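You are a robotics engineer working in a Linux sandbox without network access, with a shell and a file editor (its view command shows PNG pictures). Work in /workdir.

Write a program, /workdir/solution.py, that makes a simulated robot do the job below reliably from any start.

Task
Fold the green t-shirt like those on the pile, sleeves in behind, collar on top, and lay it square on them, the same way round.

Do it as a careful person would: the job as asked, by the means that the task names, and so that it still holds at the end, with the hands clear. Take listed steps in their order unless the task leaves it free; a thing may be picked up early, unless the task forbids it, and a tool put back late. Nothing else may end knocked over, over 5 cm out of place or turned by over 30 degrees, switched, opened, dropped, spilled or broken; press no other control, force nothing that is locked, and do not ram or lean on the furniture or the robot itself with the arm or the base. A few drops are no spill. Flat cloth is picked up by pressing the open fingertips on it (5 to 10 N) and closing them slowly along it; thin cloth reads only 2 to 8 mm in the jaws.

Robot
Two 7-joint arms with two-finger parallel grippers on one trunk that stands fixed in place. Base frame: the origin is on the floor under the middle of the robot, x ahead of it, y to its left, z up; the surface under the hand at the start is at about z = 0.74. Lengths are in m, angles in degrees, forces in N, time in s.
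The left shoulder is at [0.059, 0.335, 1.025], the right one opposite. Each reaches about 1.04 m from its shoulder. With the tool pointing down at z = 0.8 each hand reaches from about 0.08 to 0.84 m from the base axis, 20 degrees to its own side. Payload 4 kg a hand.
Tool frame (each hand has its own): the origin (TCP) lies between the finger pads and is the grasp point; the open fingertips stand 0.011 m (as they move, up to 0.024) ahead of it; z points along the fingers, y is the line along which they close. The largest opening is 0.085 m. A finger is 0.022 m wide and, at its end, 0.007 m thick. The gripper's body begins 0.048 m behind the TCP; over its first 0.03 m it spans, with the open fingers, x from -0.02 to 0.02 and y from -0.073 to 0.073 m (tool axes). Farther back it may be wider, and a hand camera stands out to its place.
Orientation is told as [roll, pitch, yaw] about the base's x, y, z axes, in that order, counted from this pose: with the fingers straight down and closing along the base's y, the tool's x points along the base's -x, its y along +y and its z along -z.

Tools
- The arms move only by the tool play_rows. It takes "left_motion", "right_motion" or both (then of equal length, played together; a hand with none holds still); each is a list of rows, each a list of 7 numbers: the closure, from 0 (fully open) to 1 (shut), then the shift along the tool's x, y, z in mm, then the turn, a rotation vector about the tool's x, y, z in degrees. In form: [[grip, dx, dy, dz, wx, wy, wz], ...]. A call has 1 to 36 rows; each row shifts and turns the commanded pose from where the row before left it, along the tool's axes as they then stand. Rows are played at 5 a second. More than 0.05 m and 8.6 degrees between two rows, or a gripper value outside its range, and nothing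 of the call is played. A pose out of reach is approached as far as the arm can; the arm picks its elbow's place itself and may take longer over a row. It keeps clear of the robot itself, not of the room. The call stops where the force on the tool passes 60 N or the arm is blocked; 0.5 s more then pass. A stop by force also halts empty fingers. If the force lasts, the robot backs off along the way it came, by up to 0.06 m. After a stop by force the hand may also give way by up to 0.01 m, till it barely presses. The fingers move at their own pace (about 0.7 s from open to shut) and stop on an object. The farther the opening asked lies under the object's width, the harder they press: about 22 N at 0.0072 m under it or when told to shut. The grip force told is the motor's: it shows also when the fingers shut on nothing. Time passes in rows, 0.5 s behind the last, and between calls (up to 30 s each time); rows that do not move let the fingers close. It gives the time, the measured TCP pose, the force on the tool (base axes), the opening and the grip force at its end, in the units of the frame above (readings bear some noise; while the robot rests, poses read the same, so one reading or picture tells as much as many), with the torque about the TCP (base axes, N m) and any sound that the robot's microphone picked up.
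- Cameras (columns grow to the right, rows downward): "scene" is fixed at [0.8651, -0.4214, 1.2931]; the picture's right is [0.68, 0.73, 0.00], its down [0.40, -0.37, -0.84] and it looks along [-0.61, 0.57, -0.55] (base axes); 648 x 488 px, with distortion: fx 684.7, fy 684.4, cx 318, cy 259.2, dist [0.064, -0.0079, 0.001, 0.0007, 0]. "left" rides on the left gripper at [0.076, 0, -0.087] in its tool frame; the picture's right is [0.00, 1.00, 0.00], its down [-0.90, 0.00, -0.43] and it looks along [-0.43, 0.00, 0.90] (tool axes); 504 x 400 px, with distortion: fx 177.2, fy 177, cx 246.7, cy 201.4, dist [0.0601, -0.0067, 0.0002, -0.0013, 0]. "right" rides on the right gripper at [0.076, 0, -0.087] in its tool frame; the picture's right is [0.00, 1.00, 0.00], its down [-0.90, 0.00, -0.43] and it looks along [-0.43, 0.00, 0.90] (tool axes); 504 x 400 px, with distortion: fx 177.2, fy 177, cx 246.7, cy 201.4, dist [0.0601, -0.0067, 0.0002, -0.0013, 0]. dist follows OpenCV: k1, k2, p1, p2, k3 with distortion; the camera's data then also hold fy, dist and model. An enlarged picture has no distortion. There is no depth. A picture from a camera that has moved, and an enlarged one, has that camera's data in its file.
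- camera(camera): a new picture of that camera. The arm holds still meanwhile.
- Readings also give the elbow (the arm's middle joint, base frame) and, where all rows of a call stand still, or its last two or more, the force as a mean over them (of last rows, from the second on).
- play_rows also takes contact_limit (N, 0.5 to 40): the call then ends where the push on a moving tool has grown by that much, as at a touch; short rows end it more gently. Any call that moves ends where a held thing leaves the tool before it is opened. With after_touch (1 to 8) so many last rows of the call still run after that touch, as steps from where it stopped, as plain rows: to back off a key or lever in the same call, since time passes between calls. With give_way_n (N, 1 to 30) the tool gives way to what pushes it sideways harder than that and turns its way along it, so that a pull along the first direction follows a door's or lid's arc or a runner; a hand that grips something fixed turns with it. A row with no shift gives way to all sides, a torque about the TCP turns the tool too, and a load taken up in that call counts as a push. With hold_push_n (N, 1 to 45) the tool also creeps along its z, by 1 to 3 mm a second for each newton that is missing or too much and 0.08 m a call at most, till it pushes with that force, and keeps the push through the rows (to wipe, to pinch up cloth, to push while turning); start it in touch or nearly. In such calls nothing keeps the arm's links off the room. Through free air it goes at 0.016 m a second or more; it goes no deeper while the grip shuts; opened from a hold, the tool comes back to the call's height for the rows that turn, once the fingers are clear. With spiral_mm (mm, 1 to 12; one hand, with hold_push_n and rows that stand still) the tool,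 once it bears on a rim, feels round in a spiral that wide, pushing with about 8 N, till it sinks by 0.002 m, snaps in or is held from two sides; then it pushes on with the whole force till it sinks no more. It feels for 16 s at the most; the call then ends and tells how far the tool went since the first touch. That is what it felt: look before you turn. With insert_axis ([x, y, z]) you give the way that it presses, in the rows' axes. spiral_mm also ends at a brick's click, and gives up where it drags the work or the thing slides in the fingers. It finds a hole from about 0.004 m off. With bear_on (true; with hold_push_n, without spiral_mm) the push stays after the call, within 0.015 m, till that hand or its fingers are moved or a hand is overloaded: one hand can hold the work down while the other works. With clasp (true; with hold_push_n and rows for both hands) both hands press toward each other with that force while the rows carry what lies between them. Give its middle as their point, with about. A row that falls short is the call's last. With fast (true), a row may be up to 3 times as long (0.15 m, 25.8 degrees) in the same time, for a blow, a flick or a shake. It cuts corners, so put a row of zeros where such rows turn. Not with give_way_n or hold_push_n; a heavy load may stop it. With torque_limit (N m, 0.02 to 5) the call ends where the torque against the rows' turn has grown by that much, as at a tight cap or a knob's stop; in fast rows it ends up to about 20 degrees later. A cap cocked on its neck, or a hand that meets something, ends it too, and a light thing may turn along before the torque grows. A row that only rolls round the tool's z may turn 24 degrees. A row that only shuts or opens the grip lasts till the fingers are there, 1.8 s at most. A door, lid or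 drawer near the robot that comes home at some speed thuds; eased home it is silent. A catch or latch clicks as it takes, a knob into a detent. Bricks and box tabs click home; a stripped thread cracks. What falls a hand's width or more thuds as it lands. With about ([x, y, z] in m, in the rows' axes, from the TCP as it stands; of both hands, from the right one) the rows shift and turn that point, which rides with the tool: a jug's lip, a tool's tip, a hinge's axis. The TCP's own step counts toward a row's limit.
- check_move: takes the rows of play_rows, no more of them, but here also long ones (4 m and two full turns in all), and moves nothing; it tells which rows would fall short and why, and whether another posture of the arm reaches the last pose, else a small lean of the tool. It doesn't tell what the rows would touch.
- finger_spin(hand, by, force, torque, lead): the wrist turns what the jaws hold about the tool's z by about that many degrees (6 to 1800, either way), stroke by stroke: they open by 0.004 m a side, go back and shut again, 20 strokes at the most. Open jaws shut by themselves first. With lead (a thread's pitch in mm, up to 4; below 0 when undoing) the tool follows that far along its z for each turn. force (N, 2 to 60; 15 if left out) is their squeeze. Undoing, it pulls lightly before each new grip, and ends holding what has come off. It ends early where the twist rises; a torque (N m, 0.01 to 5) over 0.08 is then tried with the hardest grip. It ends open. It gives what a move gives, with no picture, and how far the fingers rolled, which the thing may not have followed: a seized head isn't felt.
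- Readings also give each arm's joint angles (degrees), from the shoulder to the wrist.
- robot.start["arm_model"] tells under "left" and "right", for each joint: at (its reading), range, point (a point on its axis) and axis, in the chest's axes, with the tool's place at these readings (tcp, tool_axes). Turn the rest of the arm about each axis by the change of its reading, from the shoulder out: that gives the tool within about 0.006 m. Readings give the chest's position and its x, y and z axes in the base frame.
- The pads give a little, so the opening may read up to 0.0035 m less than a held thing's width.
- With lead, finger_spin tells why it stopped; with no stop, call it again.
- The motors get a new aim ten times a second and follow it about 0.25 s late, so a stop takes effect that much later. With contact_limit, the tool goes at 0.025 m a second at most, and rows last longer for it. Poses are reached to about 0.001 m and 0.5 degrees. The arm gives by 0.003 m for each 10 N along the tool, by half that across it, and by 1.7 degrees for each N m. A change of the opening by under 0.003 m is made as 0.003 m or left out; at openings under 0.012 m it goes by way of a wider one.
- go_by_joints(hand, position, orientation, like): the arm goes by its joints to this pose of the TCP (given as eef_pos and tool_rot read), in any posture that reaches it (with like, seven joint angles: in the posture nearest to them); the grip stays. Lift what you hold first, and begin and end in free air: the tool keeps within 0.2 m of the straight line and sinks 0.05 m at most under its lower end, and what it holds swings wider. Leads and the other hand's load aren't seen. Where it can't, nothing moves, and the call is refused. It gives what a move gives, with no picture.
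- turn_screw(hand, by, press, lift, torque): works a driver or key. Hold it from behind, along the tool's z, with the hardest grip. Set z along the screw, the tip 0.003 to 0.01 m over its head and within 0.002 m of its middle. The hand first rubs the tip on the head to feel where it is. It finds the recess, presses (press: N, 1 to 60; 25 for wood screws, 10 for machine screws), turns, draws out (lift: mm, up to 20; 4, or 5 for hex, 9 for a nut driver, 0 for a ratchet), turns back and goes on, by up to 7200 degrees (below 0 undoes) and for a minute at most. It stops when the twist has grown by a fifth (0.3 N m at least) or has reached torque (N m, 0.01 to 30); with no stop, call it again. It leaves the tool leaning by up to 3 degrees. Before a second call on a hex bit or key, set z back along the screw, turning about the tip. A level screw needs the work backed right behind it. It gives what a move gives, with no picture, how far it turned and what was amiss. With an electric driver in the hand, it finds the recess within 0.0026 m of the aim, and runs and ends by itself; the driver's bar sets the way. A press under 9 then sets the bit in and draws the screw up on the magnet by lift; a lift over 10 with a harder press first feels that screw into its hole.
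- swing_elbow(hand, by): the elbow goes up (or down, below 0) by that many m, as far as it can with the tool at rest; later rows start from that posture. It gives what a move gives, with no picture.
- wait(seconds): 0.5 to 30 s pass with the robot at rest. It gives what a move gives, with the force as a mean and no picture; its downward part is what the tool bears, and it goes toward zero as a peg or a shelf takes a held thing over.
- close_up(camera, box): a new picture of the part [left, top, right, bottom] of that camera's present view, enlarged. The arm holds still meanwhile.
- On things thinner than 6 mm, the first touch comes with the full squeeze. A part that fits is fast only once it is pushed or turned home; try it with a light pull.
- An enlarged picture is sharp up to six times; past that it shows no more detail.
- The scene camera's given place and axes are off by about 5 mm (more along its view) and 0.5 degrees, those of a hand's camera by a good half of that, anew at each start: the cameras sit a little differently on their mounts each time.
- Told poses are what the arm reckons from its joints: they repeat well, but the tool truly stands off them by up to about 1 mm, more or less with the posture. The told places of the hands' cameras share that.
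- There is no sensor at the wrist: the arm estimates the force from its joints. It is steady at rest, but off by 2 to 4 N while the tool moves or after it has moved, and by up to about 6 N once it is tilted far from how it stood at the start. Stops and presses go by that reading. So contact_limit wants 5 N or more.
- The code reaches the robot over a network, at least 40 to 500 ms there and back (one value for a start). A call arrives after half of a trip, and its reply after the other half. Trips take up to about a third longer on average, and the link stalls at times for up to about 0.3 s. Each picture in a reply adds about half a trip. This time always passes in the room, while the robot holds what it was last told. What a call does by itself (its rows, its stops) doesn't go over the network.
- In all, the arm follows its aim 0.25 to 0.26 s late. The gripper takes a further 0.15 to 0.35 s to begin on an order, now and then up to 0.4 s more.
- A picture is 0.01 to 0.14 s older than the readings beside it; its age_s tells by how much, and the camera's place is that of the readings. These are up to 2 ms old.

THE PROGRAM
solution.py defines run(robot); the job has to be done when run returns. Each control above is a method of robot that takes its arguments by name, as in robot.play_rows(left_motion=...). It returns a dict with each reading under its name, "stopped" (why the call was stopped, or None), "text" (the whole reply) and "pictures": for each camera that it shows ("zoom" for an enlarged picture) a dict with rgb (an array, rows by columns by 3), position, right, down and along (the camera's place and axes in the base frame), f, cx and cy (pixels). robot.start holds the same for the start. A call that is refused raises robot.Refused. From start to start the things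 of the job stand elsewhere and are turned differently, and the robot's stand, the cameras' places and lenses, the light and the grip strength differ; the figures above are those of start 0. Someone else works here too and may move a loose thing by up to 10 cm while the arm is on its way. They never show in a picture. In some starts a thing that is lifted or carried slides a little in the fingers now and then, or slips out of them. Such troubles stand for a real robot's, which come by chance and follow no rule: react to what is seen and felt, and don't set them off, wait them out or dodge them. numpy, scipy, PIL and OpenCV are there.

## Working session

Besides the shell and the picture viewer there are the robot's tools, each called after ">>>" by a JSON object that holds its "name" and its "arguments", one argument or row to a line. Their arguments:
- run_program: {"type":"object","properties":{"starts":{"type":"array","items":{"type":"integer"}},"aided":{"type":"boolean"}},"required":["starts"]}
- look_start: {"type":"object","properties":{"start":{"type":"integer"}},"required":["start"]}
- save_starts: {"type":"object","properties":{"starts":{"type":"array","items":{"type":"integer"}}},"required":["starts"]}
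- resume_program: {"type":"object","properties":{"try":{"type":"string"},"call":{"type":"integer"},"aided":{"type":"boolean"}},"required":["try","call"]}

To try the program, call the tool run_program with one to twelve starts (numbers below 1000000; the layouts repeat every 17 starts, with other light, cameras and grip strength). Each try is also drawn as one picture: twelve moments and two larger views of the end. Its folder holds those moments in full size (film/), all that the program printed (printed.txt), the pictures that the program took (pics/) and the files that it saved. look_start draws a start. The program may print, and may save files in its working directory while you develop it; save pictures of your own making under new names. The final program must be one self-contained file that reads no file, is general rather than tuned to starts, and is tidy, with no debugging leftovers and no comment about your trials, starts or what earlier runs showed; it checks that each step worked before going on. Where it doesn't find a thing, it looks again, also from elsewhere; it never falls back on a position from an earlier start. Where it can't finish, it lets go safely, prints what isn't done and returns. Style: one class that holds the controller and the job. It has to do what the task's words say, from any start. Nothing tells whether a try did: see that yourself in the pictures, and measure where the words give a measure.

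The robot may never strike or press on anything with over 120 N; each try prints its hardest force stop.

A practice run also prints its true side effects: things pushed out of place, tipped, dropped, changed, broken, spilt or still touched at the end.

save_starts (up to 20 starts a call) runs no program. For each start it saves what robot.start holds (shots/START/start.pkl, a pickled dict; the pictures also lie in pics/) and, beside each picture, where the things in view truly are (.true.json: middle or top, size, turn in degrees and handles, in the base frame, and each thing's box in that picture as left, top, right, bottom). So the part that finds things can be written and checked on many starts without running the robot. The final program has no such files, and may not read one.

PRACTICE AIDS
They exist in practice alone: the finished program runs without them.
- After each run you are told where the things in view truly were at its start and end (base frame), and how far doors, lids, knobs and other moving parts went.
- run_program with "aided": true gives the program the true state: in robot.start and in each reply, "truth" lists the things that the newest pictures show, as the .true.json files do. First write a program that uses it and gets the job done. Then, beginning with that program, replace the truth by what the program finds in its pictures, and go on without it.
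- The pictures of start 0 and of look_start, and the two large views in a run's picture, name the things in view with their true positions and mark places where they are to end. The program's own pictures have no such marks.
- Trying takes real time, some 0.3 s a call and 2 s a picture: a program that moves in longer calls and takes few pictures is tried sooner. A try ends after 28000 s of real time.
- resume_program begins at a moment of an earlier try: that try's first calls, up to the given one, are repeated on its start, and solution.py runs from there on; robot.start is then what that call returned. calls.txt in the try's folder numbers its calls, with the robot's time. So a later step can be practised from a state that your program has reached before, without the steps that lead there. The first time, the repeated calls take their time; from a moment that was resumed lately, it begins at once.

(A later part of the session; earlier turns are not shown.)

```bash
cd /workdir && sed -n 278,348p src/main.py
```

```text
            seen = (column > 1) & (column < rgb.shape[1] - 2) & (row > 1) & (row < rgb.shape[0] - 2)
            seen &= (r2 < 3.6) & (down < 0.6 * np.abs(across))
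            distance = np.where(seen, np.linalg.norm(rays[..., :2], axis=2), np.inf)
            better = distance < nearest
            view[better] = cv2.remap(rgb, column.astype(np.float32), row.astype(np.float32), cv2.INTER_LINEAR)[better]
            nearest[better] = distance[better]
        return view

    @staticmethod
    def green(view):
        red, green, blue = np.moveaxis(view, 2, 0)
        mask = (green - red > 0.09 * (green + red + 0.25)) & (green > blue) & (green > 0.12)
        return cv2.morphologyEx(mask.astype(np.uint8), cv2.MORPH_OPEN, np.ones((3, 3), np.uint8))

    def garments(self, view):
        """The filled masks of the green things in view."""
        mask = cv2.morphologyEx(self.green(view), cv2.MORPH_CLOSE, np.ones((3, 3), np.uint8))
        contours, _ = cv2.findContours(mask, cv2.RETR_EXTERNAL, cv2.CHAIN_APPROX_NONE)
        return [cv2.drawContours(np.zeros_like(mask), [contour], 0, 1, -1) > 0
                for contour in contours if cv2.contourArea(contour) * CELL ** 2 > 0.008]

    def garment_at(self, view, xy):
        """The mask of the green thing that lies most about that place."""
        near = np.hypot(GRID_X - xy[0], GRID_Y - xy[1]) < 0.2
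        found = [mask for mask in self.garments(view) if (mask & near).any()]
        if not found:
            raise RuntimeError("no shirt in sight")
        return max(found, key=lambda mask: (mask & near).sum())

    @staticmethod
    def points(mask):
        return np.column_stack([GRID_X[mask], GRID_Y[mask]])

    @staticmethod
    def corner(points, direction):
        """The tip of the shape in that direction."""
        reach = points @ (np.asarray(direction) / np.linalg.norm(direction))
        return points[reach > reach.max() - 0.002].mean(axis=0)

    def sides(self, points, first, last):
        """A long shape's middle line (a point on it, its direction) and width between two values of x."""
        xs = np.arange(first, last, 0.01)
        slices = [points[np.abs(points[:, 0] - x) < CELL, 1] for x in xs]
        if len(xs) < 3 or min(map(len, slices)) == 0:
            raise RuntimeError("the shirt has not the shape it should have")
        left, right = np.array([[ys.max(), ys.min()] for ys in slices]).T
        slope, offset = np.polyfit(xs, (left + right) / 2, 1)
        along = self.unit(self.bearing((1, slope)))
        return np.array([xs.mean(), offset + slope * xs.mean()]), along, np.median(left - right) * along[0] + CELL

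    def survey(self, xy):
        """Pictures from both hands, high up to either side of that place."""
        self.move({hand: self.pose(hand, (xy[0], xy[1] + 0.2 * SIDE[hand]), LOOK_HEIGHT, 90 * SIDE[hand], grip=1.0)
                   for hand in HANDS})
        for hand in HANDS:
            self.set_elbow(hand)
        return [self.picture(hand) for hand in HANDS]

    # ------------------------------------------------------------------ the job

    def find_things(self):
        """Find the shirt, the pile, the table's near edge and the free room beside the pile."""
        pictures = self.survey((0.52, 0.0))
        centre = self.points(self.garment_at(self.top_view(pictures, TABLE), (0.5, 0.0))).mean(axis=0)
        view = self.top_view(pictures + [self.picture_over(centre + (0, 0.3))], TABLE + 0.006)
        found = sorted(self.garments(view), key=np.count_nonzero)[-2:]
        if len(found) < 2:
            raise RuntimeError("the shirt and the pile are not both in sight")
        shirt, pile = sorted(found, key=lambda mask: GRID_Y[mask].mean())
        centre = self.points(shirt).mean(axis=0)
        self.pile_at = self.points(pile).mean(axis=0)
```

```bash
cd /workdir && for s in 35 42 34 37; do echo == $s; grep -E "==|view|Error" runs/020_$s/log.txt | cut -c1-260; done; tail -22 runs/020_42/log.txt | cut -c1-200; cat dev/view.py; cat dev/zoom2.py
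```

```text
== 35
== 42
== 34
== 37
import numpy as np, cv2, pickle, sys
def project(pic, P):
    d = np.asarray(P, float) - pic['position']
    z = d @ pic['along']; x = d @ pic['right'] / z; y = d @ pic['down'] / z
    ok = z > 0.01
    if 'dist' in pic:
        k1,k2,p1,p2,k3 = pic['dist']; r2 = x*x+y*y
        ok = ok & (r2 < 3.6)
        s = 1+k1*r2+k2*r2*r2+k3*r2**3
        x, y = x*s+2*p1*x*y+p2*(r2+2*x*x), y*s+p1*(r2+2*y*y)+2*p2*x*y
    u = pic['f']*x+pic['cx']; v = pic.get('fy',pic['f'])*y+pic['cy']
    return np.where(ok,u,-1), np.where(ok,v,-1)
def ortho(pic, z=0.742, xr=(0.1,1.15), yr=(-0.8,0.8), res=0.0015, grid=True):
    xs = np.arange(xr[1], xr[0], -res); ys = np.arange(yr[1], yr[0], -res)
    X,Y = np.meshgrid(xs, ys, indexing='ij')
    u,v = project(pic, np.stack([X,Y,np.full_like(X,z)],-1))
    im = cv2.remap(np.ascontiguousarray(pic['rgb'][...,::-1]), u.astype('f4'), v.astype('f4'), cv2.INTER_LINEAR)
    if grid: drawgrid(im,xr,yr,res)
    return im
def drawgrid(im,xr,yr,res):
    o=im.copy()
    for x in np.arange(np.ceil(xr[0]*10),xr[1]*10):
        r=int(round((xr[1]-x/10)/res)); cv2.line(o,(0,r),(im.shape[1],r),(0,255,255),1); cv2.putText(im,'%.1f'%(x/10),(2,r-2),0,.4,(0,255,255),1)
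    for y in np.arange(np.ceil(yr[0]*10),yr[1]*10):
        c=int(round((yr[1]-y/10)/res)); cv2.line(o,(c,0),(c,im.shape[0]),(0,255,255),1); cv2.putText(im,'%.1f'%(y/10),(c+2,12),0,.4,(0,255,255),1)
    im[:]=cv2.addWeighted(im,.8,o,.2,0)
def load(p): return pickle.load(open(p,'rb'))['pic']
def both(run, tag, xr=(0.15,1.05), yr=(-0.5,0.65), res=0.0013, z=0.745, grid=True):
    """stitch: each pixel from the camera that sees it best"""
    import os
    xs = np.arange(xr[1], xr[0], -res); ys = np.arange(yr[1], yr[0], -res)
    X,Y = np.meshgrid(xs, ys, indexing='ij'); P=np.stack([X,Y,np.full_like(X,z)],-1)
    best=np.full(X.shape,1e9); out=np.zeros(X.shape+(3,),'u1')
    for c in ('left','right'):
        f=f'/workdir/runs/{run}/{tag}_{c}.pkl'
        if not os.path.exists(f): continue
        pic=load(f); u,v=project(pic,P); im=ortho(pic,z,xr,yr,res,False)
        m=np.percentile(pic['rgb'],97); im=np.clip((im/max(m,50.))**0.8*235,0,255).astype('u1')
        H,W=pic['rgb'].shape[:2]
        cost=np.linalg.norm(P[...,:2]-pic['position'][:2],axis=-1)+10*(v>215+np.abs(u-pic['cx'])*0.55)+100*((u<0)|(u>W-1)|(v<0)|(v>H-1))
        s=cost<best; out[s]=im[s]; best[s]=cost[s]
    if grid: drawgrid(out,xr,yr,res)
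    cv2.putText(out,run.replace('start','')+' '+tag,(30,26),0,.5,(0,0,0),1,cv2.LINE_AA)
    return out
if __name__=='__main__':
    run=sys.argv[1]; tags=sys.argv[2:]
    res=0.0013 if len(tags)==1 else 0.0017 if len(tags)<=4 else 0.0024
    ims=[both(run,t,res=res) for t in tags]; cols=1 if len(ims)==1 else 2 if len(ims)<=4 else 3
    while len(ims)%cols: ims.append(ims[0]*0)
    cv2.imwrite('/workdir/pics/o.png',np.vstack([np.hstack(ims[k:k+cols]) for k in range(0,len(ims),cols)]))
import sys; sys.path.insert(0,'/workdir/dev')
from view import *
# usage: zoom2.py cols width run:tag:x0:x1:y0:y1[:z] ...   (marks true corners)
cols,W=int(sys.argv[1]),int(sys.argv[2]); ims=[]
for a in sys.argv[3:]:
    r,t,*b=a.split(':'); b=list(map(float,b)); z=b[4] if len(b)>4 else 0.746
    res=(b[3]-b[2])/W
    im=both(r,t,xr=b[:2],yr=b[2:4],res=res,z=z)
    tr=pickle.load(open(f'/workdir/runs/{r}/{t}_left.pkl','rb')).get('truth') or []
    for th in (tr['things'] if isinstance(tr,dict) else tr):
        if th['name']=='green t-shirt':
            for c in th['own_corners']+[th['neck']]: cv2.circle(im,(int((b[3]-c[1])/res),int((b[1]-c[0])/res)),3,(0,0,255),-1)
    ims.append(im[:,:W-1])
H=max(i.shape[0] for i in ims); ims=[np.vstack([i,np.zeros((H-i.shape[0],)+i.shape[1:],'u1')]) for i in ims]
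while len(ims)%cols: ims.append(ims[0]*0)
cv2.imwrite('/workdir/pics/o.png',np.vstack([np.hstack(ims[k:k+cols]) for k in range(0,len(ims),cols)]))grep: runs/020_35/log.txt: No such file or directory
grep: runs/020_42/log.txt: No such file or directory
grep: runs/020_34/log.txt: No such file or directory
grep: runs/020_37/log.txt: No such file or directory
tail: cannot open 'runs/020_42/log.txt' for reading: No such file or directory
```

```bash
cd /workdir && ls runs | tail -14; for s in 35 42 34 37; do echo == $s; grep -E "==|view|Error" runs/020_*$s/log.txt | cut -c1-260; done; tail -22 runs/020_*42/log.txt | cut -c1-200
```

```text
019_start31
019_start33
020_start34
020_start35
020_start36
020_start37
020_start39
020_start40
020_start41
020_start42
020_start44
020_start45
020_start46
020_start50
== 35
  view 1 own [[0.589, -0.326, 0.742], [0.628, 0.093, 0.741], [0.316, 0.182, 0.75], [0.284, -0.305, 0.777]] neck [0.28, -0.06, 0.742] mid [0.415, -0.084, 0.753] top 0.79
  view 2 own [[0.589, -0.326, 0.742], [0.628, 0.093, 0.741], [0.316, 0.182, 0.75], [0.284, -0.305, 0.777]] neck [0.28, -0.06, 0.742] mid [0.415, -0.084, 0.753] top 0.79
  == find_things (37883, 2)
  view 3 own [[0.297, 0.07, 0.742], [0.768, 0.069, 0.751], [0.77, -0.191, 0.741], [0.275, -0.189, 0.744]] neck [0.527, -0.127, 0.743] mid [0.526, -0.086, 0.755] top 0.798
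  view 4 own [[0.859, 0.135, 0.751], [0.861, -0.32, 0.759], [0.378, -0.354, 0.755], [0.386, 0.145, 0.753]] neck [0.285, -0.077, 0.743] mid [0.586, -0.085, 0.745] top 0.772
  == measure_side {'middle': [0.72, -0.089], 'along': [1.0, -0.024], 'width': 0.468, 'hem': [0.89, 0.119], 'sleeve': [0.394, 0.168]}
  view 5 own [[0.856, -0.058, 0.751], [0.861, -0.319, 0.759], [0.378, -0.353, 0.755], [0.379, -0.069, 0.749]] neck [0.285, -0.074, 0.742] mid [0.588, -0.123, 0.747] top 0.784
  == measure_side {'middle': [0.72, -0.092], 'along': [0.999, -0.034], 'width': 0.366, 'hem': [0.886, -0.307], 'sleeve': [0.406, -0.358]}
  view 6 own [[0.828, -0.061, 0.752], [0.817, -0.126, 0.756], [0.442, 0.067, 0.744], [0.383, -0.052, 0.77]] neck [0.278, -0.071, 0.742] mid [0.572, -0.05, 0.752] top 0.787
  view 7 own [[0.453, -0.013, 0.773], [0.429, -0.071, 0.767], [0.423, 0.07, 0.741], [0.374, -0.052, 0.769]] neck [0.272, -0.073, 0.742] mid [0.469, -0.031, 0.761] top 0.817
  view 8 own [[0.453, -0.013, 0.773], [0.429, -0.071, 0.767], [0.423, 0.07, 0.741], [0.374, -0.052, 0.769]] neck [0.272, -0.073, 0.742] mid [0.469, -0.031, 0.761] top 0.817
  view 9 own [[0.453, -0.013, 0.773], [0.429, -0.071, 0.767], [0.423, 0.07, 0.741], [0.374, -0.052, 0.769]] neck [0.272, -0.073, 0.742] mid [0.469, -0.031, 0.761] top 0.817
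  == outline {'centre': [0.423, 0.38], 'along': [1.0, 0.014], 'length': 0.353, 'width': 0.276}
  == measure_pile {'centre': [0.423, 0.38], 'along': [1.0, 0.014], 'length': 0.353, 'width': 0.276, 'top': 0.776}
  == outline {'centre': [0.449, -0.036], 'along': [0.993, 0.116], 'length': 0.341, 'width': 0.228}
  view 10 own [[0.496, 0.422, 0.781], [0.458, 0.297, 0.797], [0.547, 0.422, 0.78], [0.511, 0.368, 0.8]] neck [0.609, 0.466, 0.769] mid [0.411, 0.381, 0.798] top 0.836
  == outline {'centre': [0.439, 0.387], 'along': [0.997, 0.077], 'length': 0.388, 'width': 0.264}
== 42
  view 1 own [[0.624, -0.194, 0.742], [0.606, 0.226, 0.741], [0.285, 0.273, 0.75], [0.32, -0.213, 0.778]] neck [0.283, 0.028, 0.742] mid [0.42, 0.023, 0.753] top 0.79
  view 2 own [[0.624, -0.194, 0.742], [0.606, 0.226, 0.741], [0.285, 0.273, 0.75], [0.32, -0.213, 0.778]] neck [0.283, 0.028, 0.742] mid [0.42, 0.023, 0.753] top 0.79
  == find_things (37673, 2)
  view 3 own [[0.297, 0.078, 0.753], [0.775, 0.069, 0.744], [0.762, -0.198, 0.741], [0.286, -0.195, 0.751]] neck [0.513, -0.118, 0.743] mid [0.523, -0.086, 0.756] top 0.798
  view 4 own [[0.909, 0.232, 0.745], [0.883, -0.218, 0.746], [0.412, -0.271, 0.746], [0.491, 0.315, 0.755]] neck [0.328, 0.086, 0.742] mid [0.631, 0.04, 0.745] top 0.788
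  == measure_side {'middle': [0.744, 0.026], 'along': [0.996, -0.087], 'width': 0.464, 'hem': [0.924, 0.221], 'sleeve': [0.503, 0.3]}
  view 5 own [[0.874, 0.078, 0.775], [0.883, -0.218, 0.746], [0.412, -0.271, 0.746], [0.482, 0.076, 0.759]] neck [0.33, 0.086, 0.742] mid [0.63, 0.01, 0.747] top 0.792
  == measure_side {'middle': [0.751, 0.029], 'along': [0.994, -0.109], 'width': 0.378, 'hem': [0.885, -0.201], 'sleeve': [0.437, -0.254]}
  view 6 own [[0.874, 0.078, 0.775], [0.899, -0.053, 0.768], [0.478, 0.099, 0.77], [0.484, 0.075, 0.753]] neck [0.33, 0.086, 0.742] mid [0.634, 0.05, 0.749] top 0.792
    raise RuntimeError(self.state["stopped"] or "an arm fell short of its way")
RuntimeError: stopped in row 3 (left hand): the force on the tool passed its limit at 65 N (the readings are from after the stop); the commanded pose is now the measured one
== 34
  view 1 own [[0.748, -0.272, 0.742], [0.734, 0.151, 0.741], [0.41, 0.195, 0.751], [0.444, -0.291, 0.777]] neck [0.408, -0.049, 0.742] mid [0.545, -0.055, 0.753] top 0.79
  view 2 own [[0.748, -0.272, 0.742], [0.734, 0.151, 0.741], [0.41, 0.195, 0.751], [0.444, -0.291, 0.777]] neck [0.408, -0.049, 0.742] mid [0.545, -0.055, 0.753] top 0.79
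  == find_things (38282, 2)
  view 3 own [[0.336, 0.079, 0.748], [0.807, 0.101, 0.753], [0.807, -0.164, 0.742], [0.311, -0.21, 0.741]] neck [0.561, -0.139, 0.742] mid [0.561, -0.092, 0.755] top 0.796
  view 4 own [[0.909, 0.162, 0.749], [0.92, -0.289, 0.747], [0.4, -0.272, 0.753], [0.434, 0.218, 0.768]] neck [0.312, -0.011, 0.742] mid [0.618, -0.033, 0.745] top 0.781
  == measure_side {'middle': [0.716, -0.04], 'along': [0.998, -0.065], 'width': 0.473, 'hem': [0.923, 0.162], 'sleeve': [0.451, 0.236]}
  view 5 own [[0.9, 0.004, 0.756], [0.92, -0.289, 0.747], [0.4, -0.272, 0.753], [0.415, -0.021, 0.762]] neck [0.315, -0.008, 0.742] mid [0.616, -0.069, 0.746] top 0.783
  == measure_side {'middle': [0.721, -0.038], 'along': [0.999, -0.052], 'width': 0.379, 'hem': [0.914, -0.265], 'sleeve': [0.399, -0.289]}
    raise RuntimeError(f"the {hand} hand holds no cloth")
RuntimeError: the left hand holds no cloth
== 37
  view 1 own [[0.69, -0.276, 0.742], [0.697, 0.148, 0.741], [0.376, 0.208, 0.75], [0.385, -0.28, 0.777]] neck [0.361, -0.036, 0.742] mid [0.497, -0.049, 0.753] top 0.79
  view 2 own [[0.69, -0.276, 0.742], [0.697, 0.148, 0.741], [0.376, 0.208, 0.75], [0.385, -0.28, 0.777]] neck [0.361, -0.036, 0.742] mid [0.497, -0.049, 0.753] top 0.79
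  == find_things (37705, 2)
  view 3 own [[0.298, 0.076, 0.742], [0.773, 0.084, 0.752], [0.766, -0.177, 0.741], [0.284, -0.188, 0.743]] neck [0.521, -0.124, 0.742] mid [0.527, -0.082, 0.754] top 0.791
  view 4 own [[0.862, 0.169, 0.767], [0.882, -0.272, 0.757], [0.373, -0.346, 0.749], [0.396, 0.234, 0.753]] neck [0.266, -0.027, 0.742] mid [0.576, -0.038, 0.744] top 0.783
  == measure_side {'middle': [0.673, -0.044], 'along': [0.999, -0.032], 'width': 0.468, 'hem': [0.88, 0.162], 'sleeve': [0.414, 0.237]}
  view 5 own [[0.851, -0.02, 0.757], [0.882, -0.272, 0.757], [0.373, -0.346, 0.749], [0.391, -0.036, 0.766]] neck [0.27, -0.023, 0.742] mid [0.577, -0.075, 0.746] top 0.776
  == measure_side {'middle': [0.683, -0.042], 'along': [0.998, -0.057], 'width': 0.377, 'hem': [0.879, -0.269], 'sleeve': [0.395, -0.32]}
    raise RuntimeError(f"the {hand} hand holds no cloth")
RuntimeError: the right hand holds no cloth
     L [0.924 0.114 0.862] [138  32 -35] F [-4.3, -1.6, -0.2] w0.0757 [ -2  72 -18  33 -23  45  55]
     R [ 0.906 -0.075  0.838] [-132   26   43] F [-3.7, -0.7, -1.9] w0.0612 [ -1  78 -21  26 -27  52  62]
Traceback (most recent call last):
  File "solution.py", line 643, in run
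    k.work()
    ~~~~~~^^
  File "solution.py", line 571, in work
    self.fold_hem(self.points(self.look_at_shirt()), 0.335)
    ~~~~~~~~~~~~~^^^^^^^^^^^^^^^^^^^^^^^^^^^^^^^^^^^^^^^^^^
  File "solution.py", line 466, in fold_hem
    self.pinch(grasps, sweeps, 0.012, push=9)
    ~~~~~~~~~~^^^^^^^^^^^^^^^^^^^^^^^^^^^^^^^
  File "solution.py", line 219, in pinch
    self.move(self.above(grasps, 0.05), self.above(grasps, clearance, step=0.025))
    ~~~~~~~~~^^^^^^^^^^^^^^^^^^^^^^^^^^^^^^^^^^^^^^^^^^^^^^^^^^^^^^^^^^^^^^^^^^^^^
  File "solution.py", line 602, in move
    return super().move(*ways, **options)
           ~~~~~~~~~~~~^^^^^^^^^^^^^^^^^^
  File "solution.py", line 152, in move
    raise RuntimeError(self.state["stopped"] or "an arm fell short of its way")
RuntimeError: stopped in row 3 (left hand): the force on the tool passed its limit at 65 N (the readings are from after the stop); the commanded pose is now the measured one
```

```bash
cd /workdir && python3 dev/zoom2.py 4 390 020_start35:v4:0.22:0.98:-0.46:0.3 020_start35:v5:0.22:0.98:-0.46:0.3 020_start35:v6:0.22:0.98:-0.46:0.3 020_start34:v5:0.22:0.98:-0.42:0.34 020_start42:v4:0.22:0.98:-0.36:0.4 020_start42:v5:0.22:0.98:-0.36:0.4 020_start42:v6:0.22:0.98:-0.36:0.4 020_start37:v5:0.22:0.98:-0.42:0.34; grep -A12 "measure_side" runs/020_start35/log.txt | tail -34 | cut -c1-200
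```

```text
  == measure_side {'middle': [0.72, -0.089], 'along': [1.0, -0.024], 'width': 0.468, 'hem': [0.89, 0.119], 'sleeve': [0.394, 0.168]}
fold_side t=77.7 real=517  
     L [0.896 0.136 0.845] [179  36  -1] F [-2.2, 1.0, 1.2] w0.0365 [ 23  62  18  49  -9  35 -12]
     R [ 0.372 -0.096  0.845] [-131    5    6] F [-1.2, -1.5, 1.3] w0.0416 [ 28  21  -9 120   3  32  11]
fold_side t=88.3 real=527  
     L [0.897 0.137 0.806] [179  36  -1] F [-1.2, 1.0, 1.0] w0.0365 [  0  75 -56  49  84  50 -52]
     R [0.381 0.186 0.805] [-131   16   19] F [-1.4, -0.4, -0.3] w0.0416 [ 37  47 -38 100  70  33 -69]
pinch t=89.5 real=534  
     L [0.897 0.136 0.753] [179  37  -1] F [-2.4, -0.6, 1.1] w0.0365 [  0  79 -54  50  88  46 -56]
     R [0.38  0.186 0.751] [-131   16   19] F [-1.0, 0.9, 0.8] w0.0416 [ 41  51 -32 101  81  28 -81]
pinch t=92.0 real=572  
     L [0.901 0.118 0.752] [179  37  -1] F [-2.0, 1.2, 7.6] w0.0043 [  2  80 -54  46  88  47 -55]
     R [0.399 0.177 0.747] [-131   17   19] F [-1.9, 0.6, 8.4] w0.0032 [ 39  51 -31 101  81  26 -79]
--
  == measure_side {'middle': [0.72, -0.092], 'along': [0.999, -0.034], 'width': 0.366, 'hem': [0.886, -0.307], 'sleeve': [0.406, -0.358]}
fold_side t=115.5 real=667  
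     L [ 0.405 -0.096  0.845] [128   8 -10] F [-2.9, 0.6, 1.6] w0.0424 [49 34 -2 97  2 36 -1]
     R [ 0.893 -0.329  0.848] [-182   43   -2] F [-2.5, -0.3, 0.0] w0.0365 [  5  55   8  69 -13  14   6]
fold_side t=126.8 real=678  
     L [ 0.393 -0.375  0.807] [128  27 -34] F [-1.6, 1.9, 1.5] w0.0424 [ 61  55 -17  82  91  23 -95]
     R [ 0.892 -0.325  0.806] [-182   43   -1] F [-2.0, -0.5, 0.9] w0.0365 [-22  72 -58  68 100  40 -61]
pinch t=128.0 real=682  
     L [ 0.393 -0.378  0.754] [128  27 -35] F [-2.7, 0.9, 0.6] w0.0424 [  62   61  -15   82  108   22 -112]
     R [ 0.893 -0.324  0.753] [-182   43   -1] F [-0.9, -0.7, 1.7] w0.0365 [-22  77 -56  69 108  37 -68]
pinch t=129.8 real=701  
     L [ 0.412 -0.367  0.751] [128  27 -35] F [-4.0, 0.9, 4.7] w0.0032 [  59   61  -15   82  110   21 -112]
     R [ 0.898 -0.308  0.749] [-182   43   -1] F [-2.0, -1.0, 3.9] w0.0032 [-20  78 -56  67 106  38 -68]
```

View /workdir/pics/o.png

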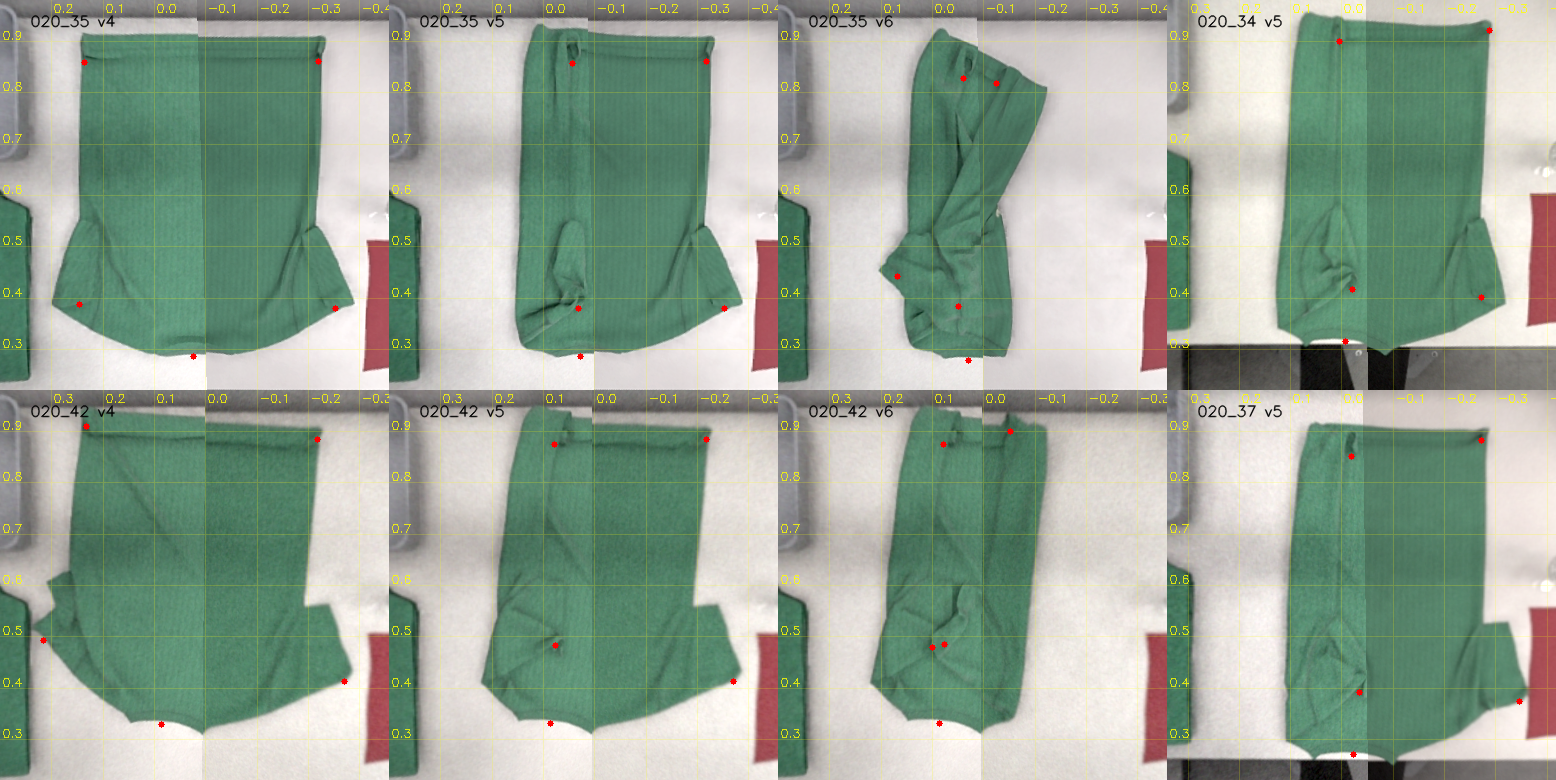

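```bash
cd /workdir && grep -A30 "pinch t=129.8" runs/020_start35/log.txt | cut -c1-200; ls runs/020_start35/pics | tr '\n' ' '; ls runs/020_start35/film; cat runs/020_start35/calls.txt | sed -n 30,60p | cut -c1-150
```

```text
pinch t=129.8 real=701  
     L [ 0.412 -0.367  0.751] [128  27 -35] F [-4.0, 0.9, 4.7] w0.0032 [  59   61  -15   82  110   21 -112]
     R [ 0.898 -0.308  0.749] [-182   43   -1] F [-2.0, -1.0, 3.9] w0.0032 [-20  78 -56  67 106  38 -68]
turn_flap t=134.0 real=754  
     L [ 0.422 -0.082  0.761] [228   8 -10] F [-1.4, 0.6, 2.7] w0.0027 [  32   45  -25  100   36   29 -127]
     R [ 0.904 -0.166  0.76 ] [-182   43   -1] F [-1.4, -0.8, 3.0] w0.0032 [ -4  79 -56  58 104  46 -72]
let_go t=136.0 real=774  
     L [ 0.424 -0.057  0.843] [228   8 -10] F [-0.2, 0.1, 0.3] w0.0348 [  24   37  -33   99   31   39 -120]
     R [ 0.903 -0.14   0.841] [-182   43   -1] F [-1.6, -0.1, 1.2] w0.0351 [ -2  73 -60  55  97  52 -64]
fold_side t=138.2 real=788  
     L [0.42  0.054 0.9  ] [228   0   0] F [-0.3, 0.3, -0.1] w0.0348 [  11   32  -40   95   22   61 -106]
     R [ 0.7   -0.295  0.951] [-182    0    0] F [0.1, -1.9, 0.6] w0.0351 [-13  64 -74  39  62 101 -26]
survey t=142.3 real=810  
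     L [0.564 0.103 1.147] [90  6 -3] F [-3.1, 0.2, 0.8] w0.0000 [  2  41 -71  42  46 108  45]
     R [ 0.566 -0.296  1.147] [-90   4   0] F [1.0, -0.2, 0.2] w0.0000 [-24  39 -77  50  44 109  61]
  view 6 own [[0.828, -0.061, 0.752], [0.817, -0.126, 0.756], [0.442, 0.067, 0.744], [0.383, -0.052, 0.77]] neck [0.278, -0.071, 0.742] mid [0.572, -0.05, 0.752] top 0.787
fold_hem t=153.3 real=823  
     L [0.877 0.007 0.869] [124  21 -44] F [-3.2, 0.2, 0.9] w0.0748 [  4  76 -22  25 -24  56  61]
     R [ 0.841 -0.163  0.866] [-132   14   39] F [-0.8, -0.1, -0.2] w0.0340 [ -7  72 -16  27 -26  71  58]
pinch t=154.7 real=828  
     L [0.876 0.009 0.76 ] [124  21 -44] F [-2.3, 1.7, 2.8] w0.0748 [  3  84 -24  26 -25  49  69]
     R [ 0.842 -0.161  0.76 ] [-131   12   39] F [0.6, -0.3, 0.1] w0.0340 [ -6  82 -16  24 -26  68  62]
pinch t=157.1 real=851  
     L [ 0.845 -0.015  0.755] [123  20 -44] F [-2.6, 1.3, 2.2] w0.0076 [  3  80 -26  39 -26  41  71]
     R [ 0.829 -0.142  0.751] [-131   12   39] F [0.2, -0.6, 4.7] w0.0019 [ -5  79 -17  31 -26  63  63]
turn_flap t=161.4 real=902  
     L [0.416 0.031 0.774] [ 80  -8 -38] F [-2.4, -0.2, 2.2] w0.0049 [-14  54 -42 113 -17  22 102]
     R [ 0.403 -0.096  0.767] [-80  -8  38] F [1.6, 0.1, 0.7] w0.0019 [-23  53 -40 118 -21  23 114]
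let_go t=163.3 real=921  
     L [0.389 0.035 0.852] [ 80  -8 -38] F [-2.9, 0.0, 1.1] w0.0348 [-18  42 -47 116 -19  28  98]
     R [ 0.378 -0.093  0.85 ] [-80  -8  38] F [-0.6, 0.1, -1.6] w0.0348 [-25  39 -43 120 -25  32 111]
000_left.json 000_left.png 000_right.json 000_right.png 000_scene.json 000_scene.png 004_left.json 004_left.png 005_right.json 005_right.png 007_left.json 007_left.png 021_left.json 021_left.png 022_right.json 022_right.png 036_left.json 036_left.png 037_right.json 037_right.png 048_scene.json 048_scene.png 056_left.json 056_left.png 057_right.json 057_right.png 067_scene.json 067_scene.png 074_left.json 074_left.png 075_right.json 075_right.png 082_scene.json 082_scene.png 086_left.json 086_left.png 087_right.json 087_right.png 090_left.json 090_left.png 092_left.json 092_left.png 098_scene.json 098_scene.png 100_scene.json 100_scene.png 102_scene.json 102_scene.png 106_left.json 106_left.png 108_zoom.json 108_zoom.png 111_zoom.json 111_zoom.png 113_zoom.json 113_zoom.png 00_0s.png
01_18s.png
02_37s.png
03_52s.png
04_74s.png
05_96s.png
06_112s.png
07_134s.png
08_161s.png
09_171s.png
10_191s.png
11_212s.png
30 88.3 s play_rows
31 89.5 s play_rows
32 92.0 s play_rows
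33 95.8 s play_rows
34 95.9 s camera
35 97.7 s play_rows
36 100.0 s play_rows
37 104.1 s play_rows
38 108.0 s go_by_joints
39 111.8 s go_by_joints
40 111.8 s camera
41 111.9 s camera
42 115.5 s play_rows
43 121.7 s go_by_joints
44 124.8 s go_by_joints
45 126.8 s play_rows
46 128.0 s play_rows
47 129.8 s play_rows
48 134.0 s play_rows
49 134.1 s camera
50 136.0 s play_rows
51 138.2 s play_rows
52 142.3 s play_rows
53 145.9 s go_by_joints
54 149.6 s go_by_joints
55 149.7 s camera
56 149.8 s camera
57 153.3 s play_rows
58 154.7 s play_rows
59 157.1 s play_rows
60 161.4 s play_rows
```

```bash
cd /workdir && python3 -c "
import cv2,numpy as np
r='runs/020_start35/'
a=[cv2.imread(r+p) for p in ('pics/067_scene.png','film/07_134s.png','pics/074_left.png')]
a=[cv2.resize(i,(int(i.shape[1]*480/i.shape[0]),480)) for i in a]
cv2.imwrite('pics/t.png',np.hstack(a))"; grep -n "go_by_joints" runs/020_start35/calls.txt | head -20; cat runs/020_start35/printed.txt | tail
```

```text
2:2 5.2 s go_by_joints
14:14 41.4 s go_by_joints
28:28 83.2 s go_by_joints
29:29 86.3 s go_by_joints
38:38 108.0 s go_by_joints
39:39 111.8 s go_by_joints
43:43 121.7 s go_by_joints
44:44 124.8 s go_by_joints
53:53 145.9 s go_by_joints
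54:54 149.6 s go_by_joints
64:64 167.3 s go_by_joints
```

View /workdir/pics/t.png

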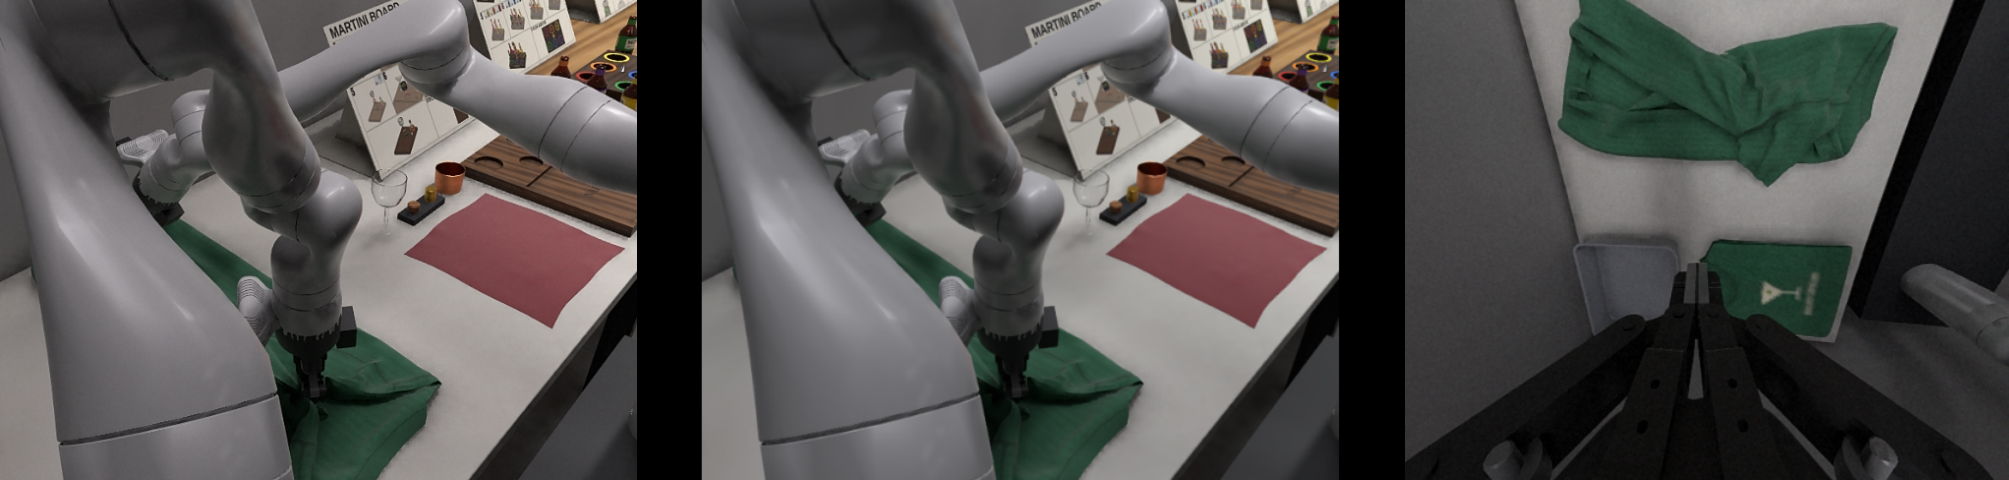

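```bash
cd /workdir && python3 dev/final.py 020; python3 dev/stages.py 020 v6:0.22:0.97:0.25:0.755 v7:0.22:0.72:0.25:0.765
```

```text
020_start35 L+23 R-5 far+34 near+12 296x400 (278x352)
020_start36 L+11 R+11 far-6 near+27 298x369 (276x348)
020_start39 L+20 R+12 far-6 near+14 312x362 (278x354)
020_start40 L+2 R+4 far-6 near+14 279x354 (272x346)
020_start41 L-3 R+29 far-6 near+22 301x366 (275x349)
020_start44 L-1 R+5 far-5 near+17 280x363 (276x351)
020_start45 L+12 R+11 far-1 near-3 302x347 (278x353)
020_start46 L+10 R+27 far-5 near+4 313x347 (275x348)
020_start50 L+16 R+12 far+0 near+0 305x349 (276x349)
```

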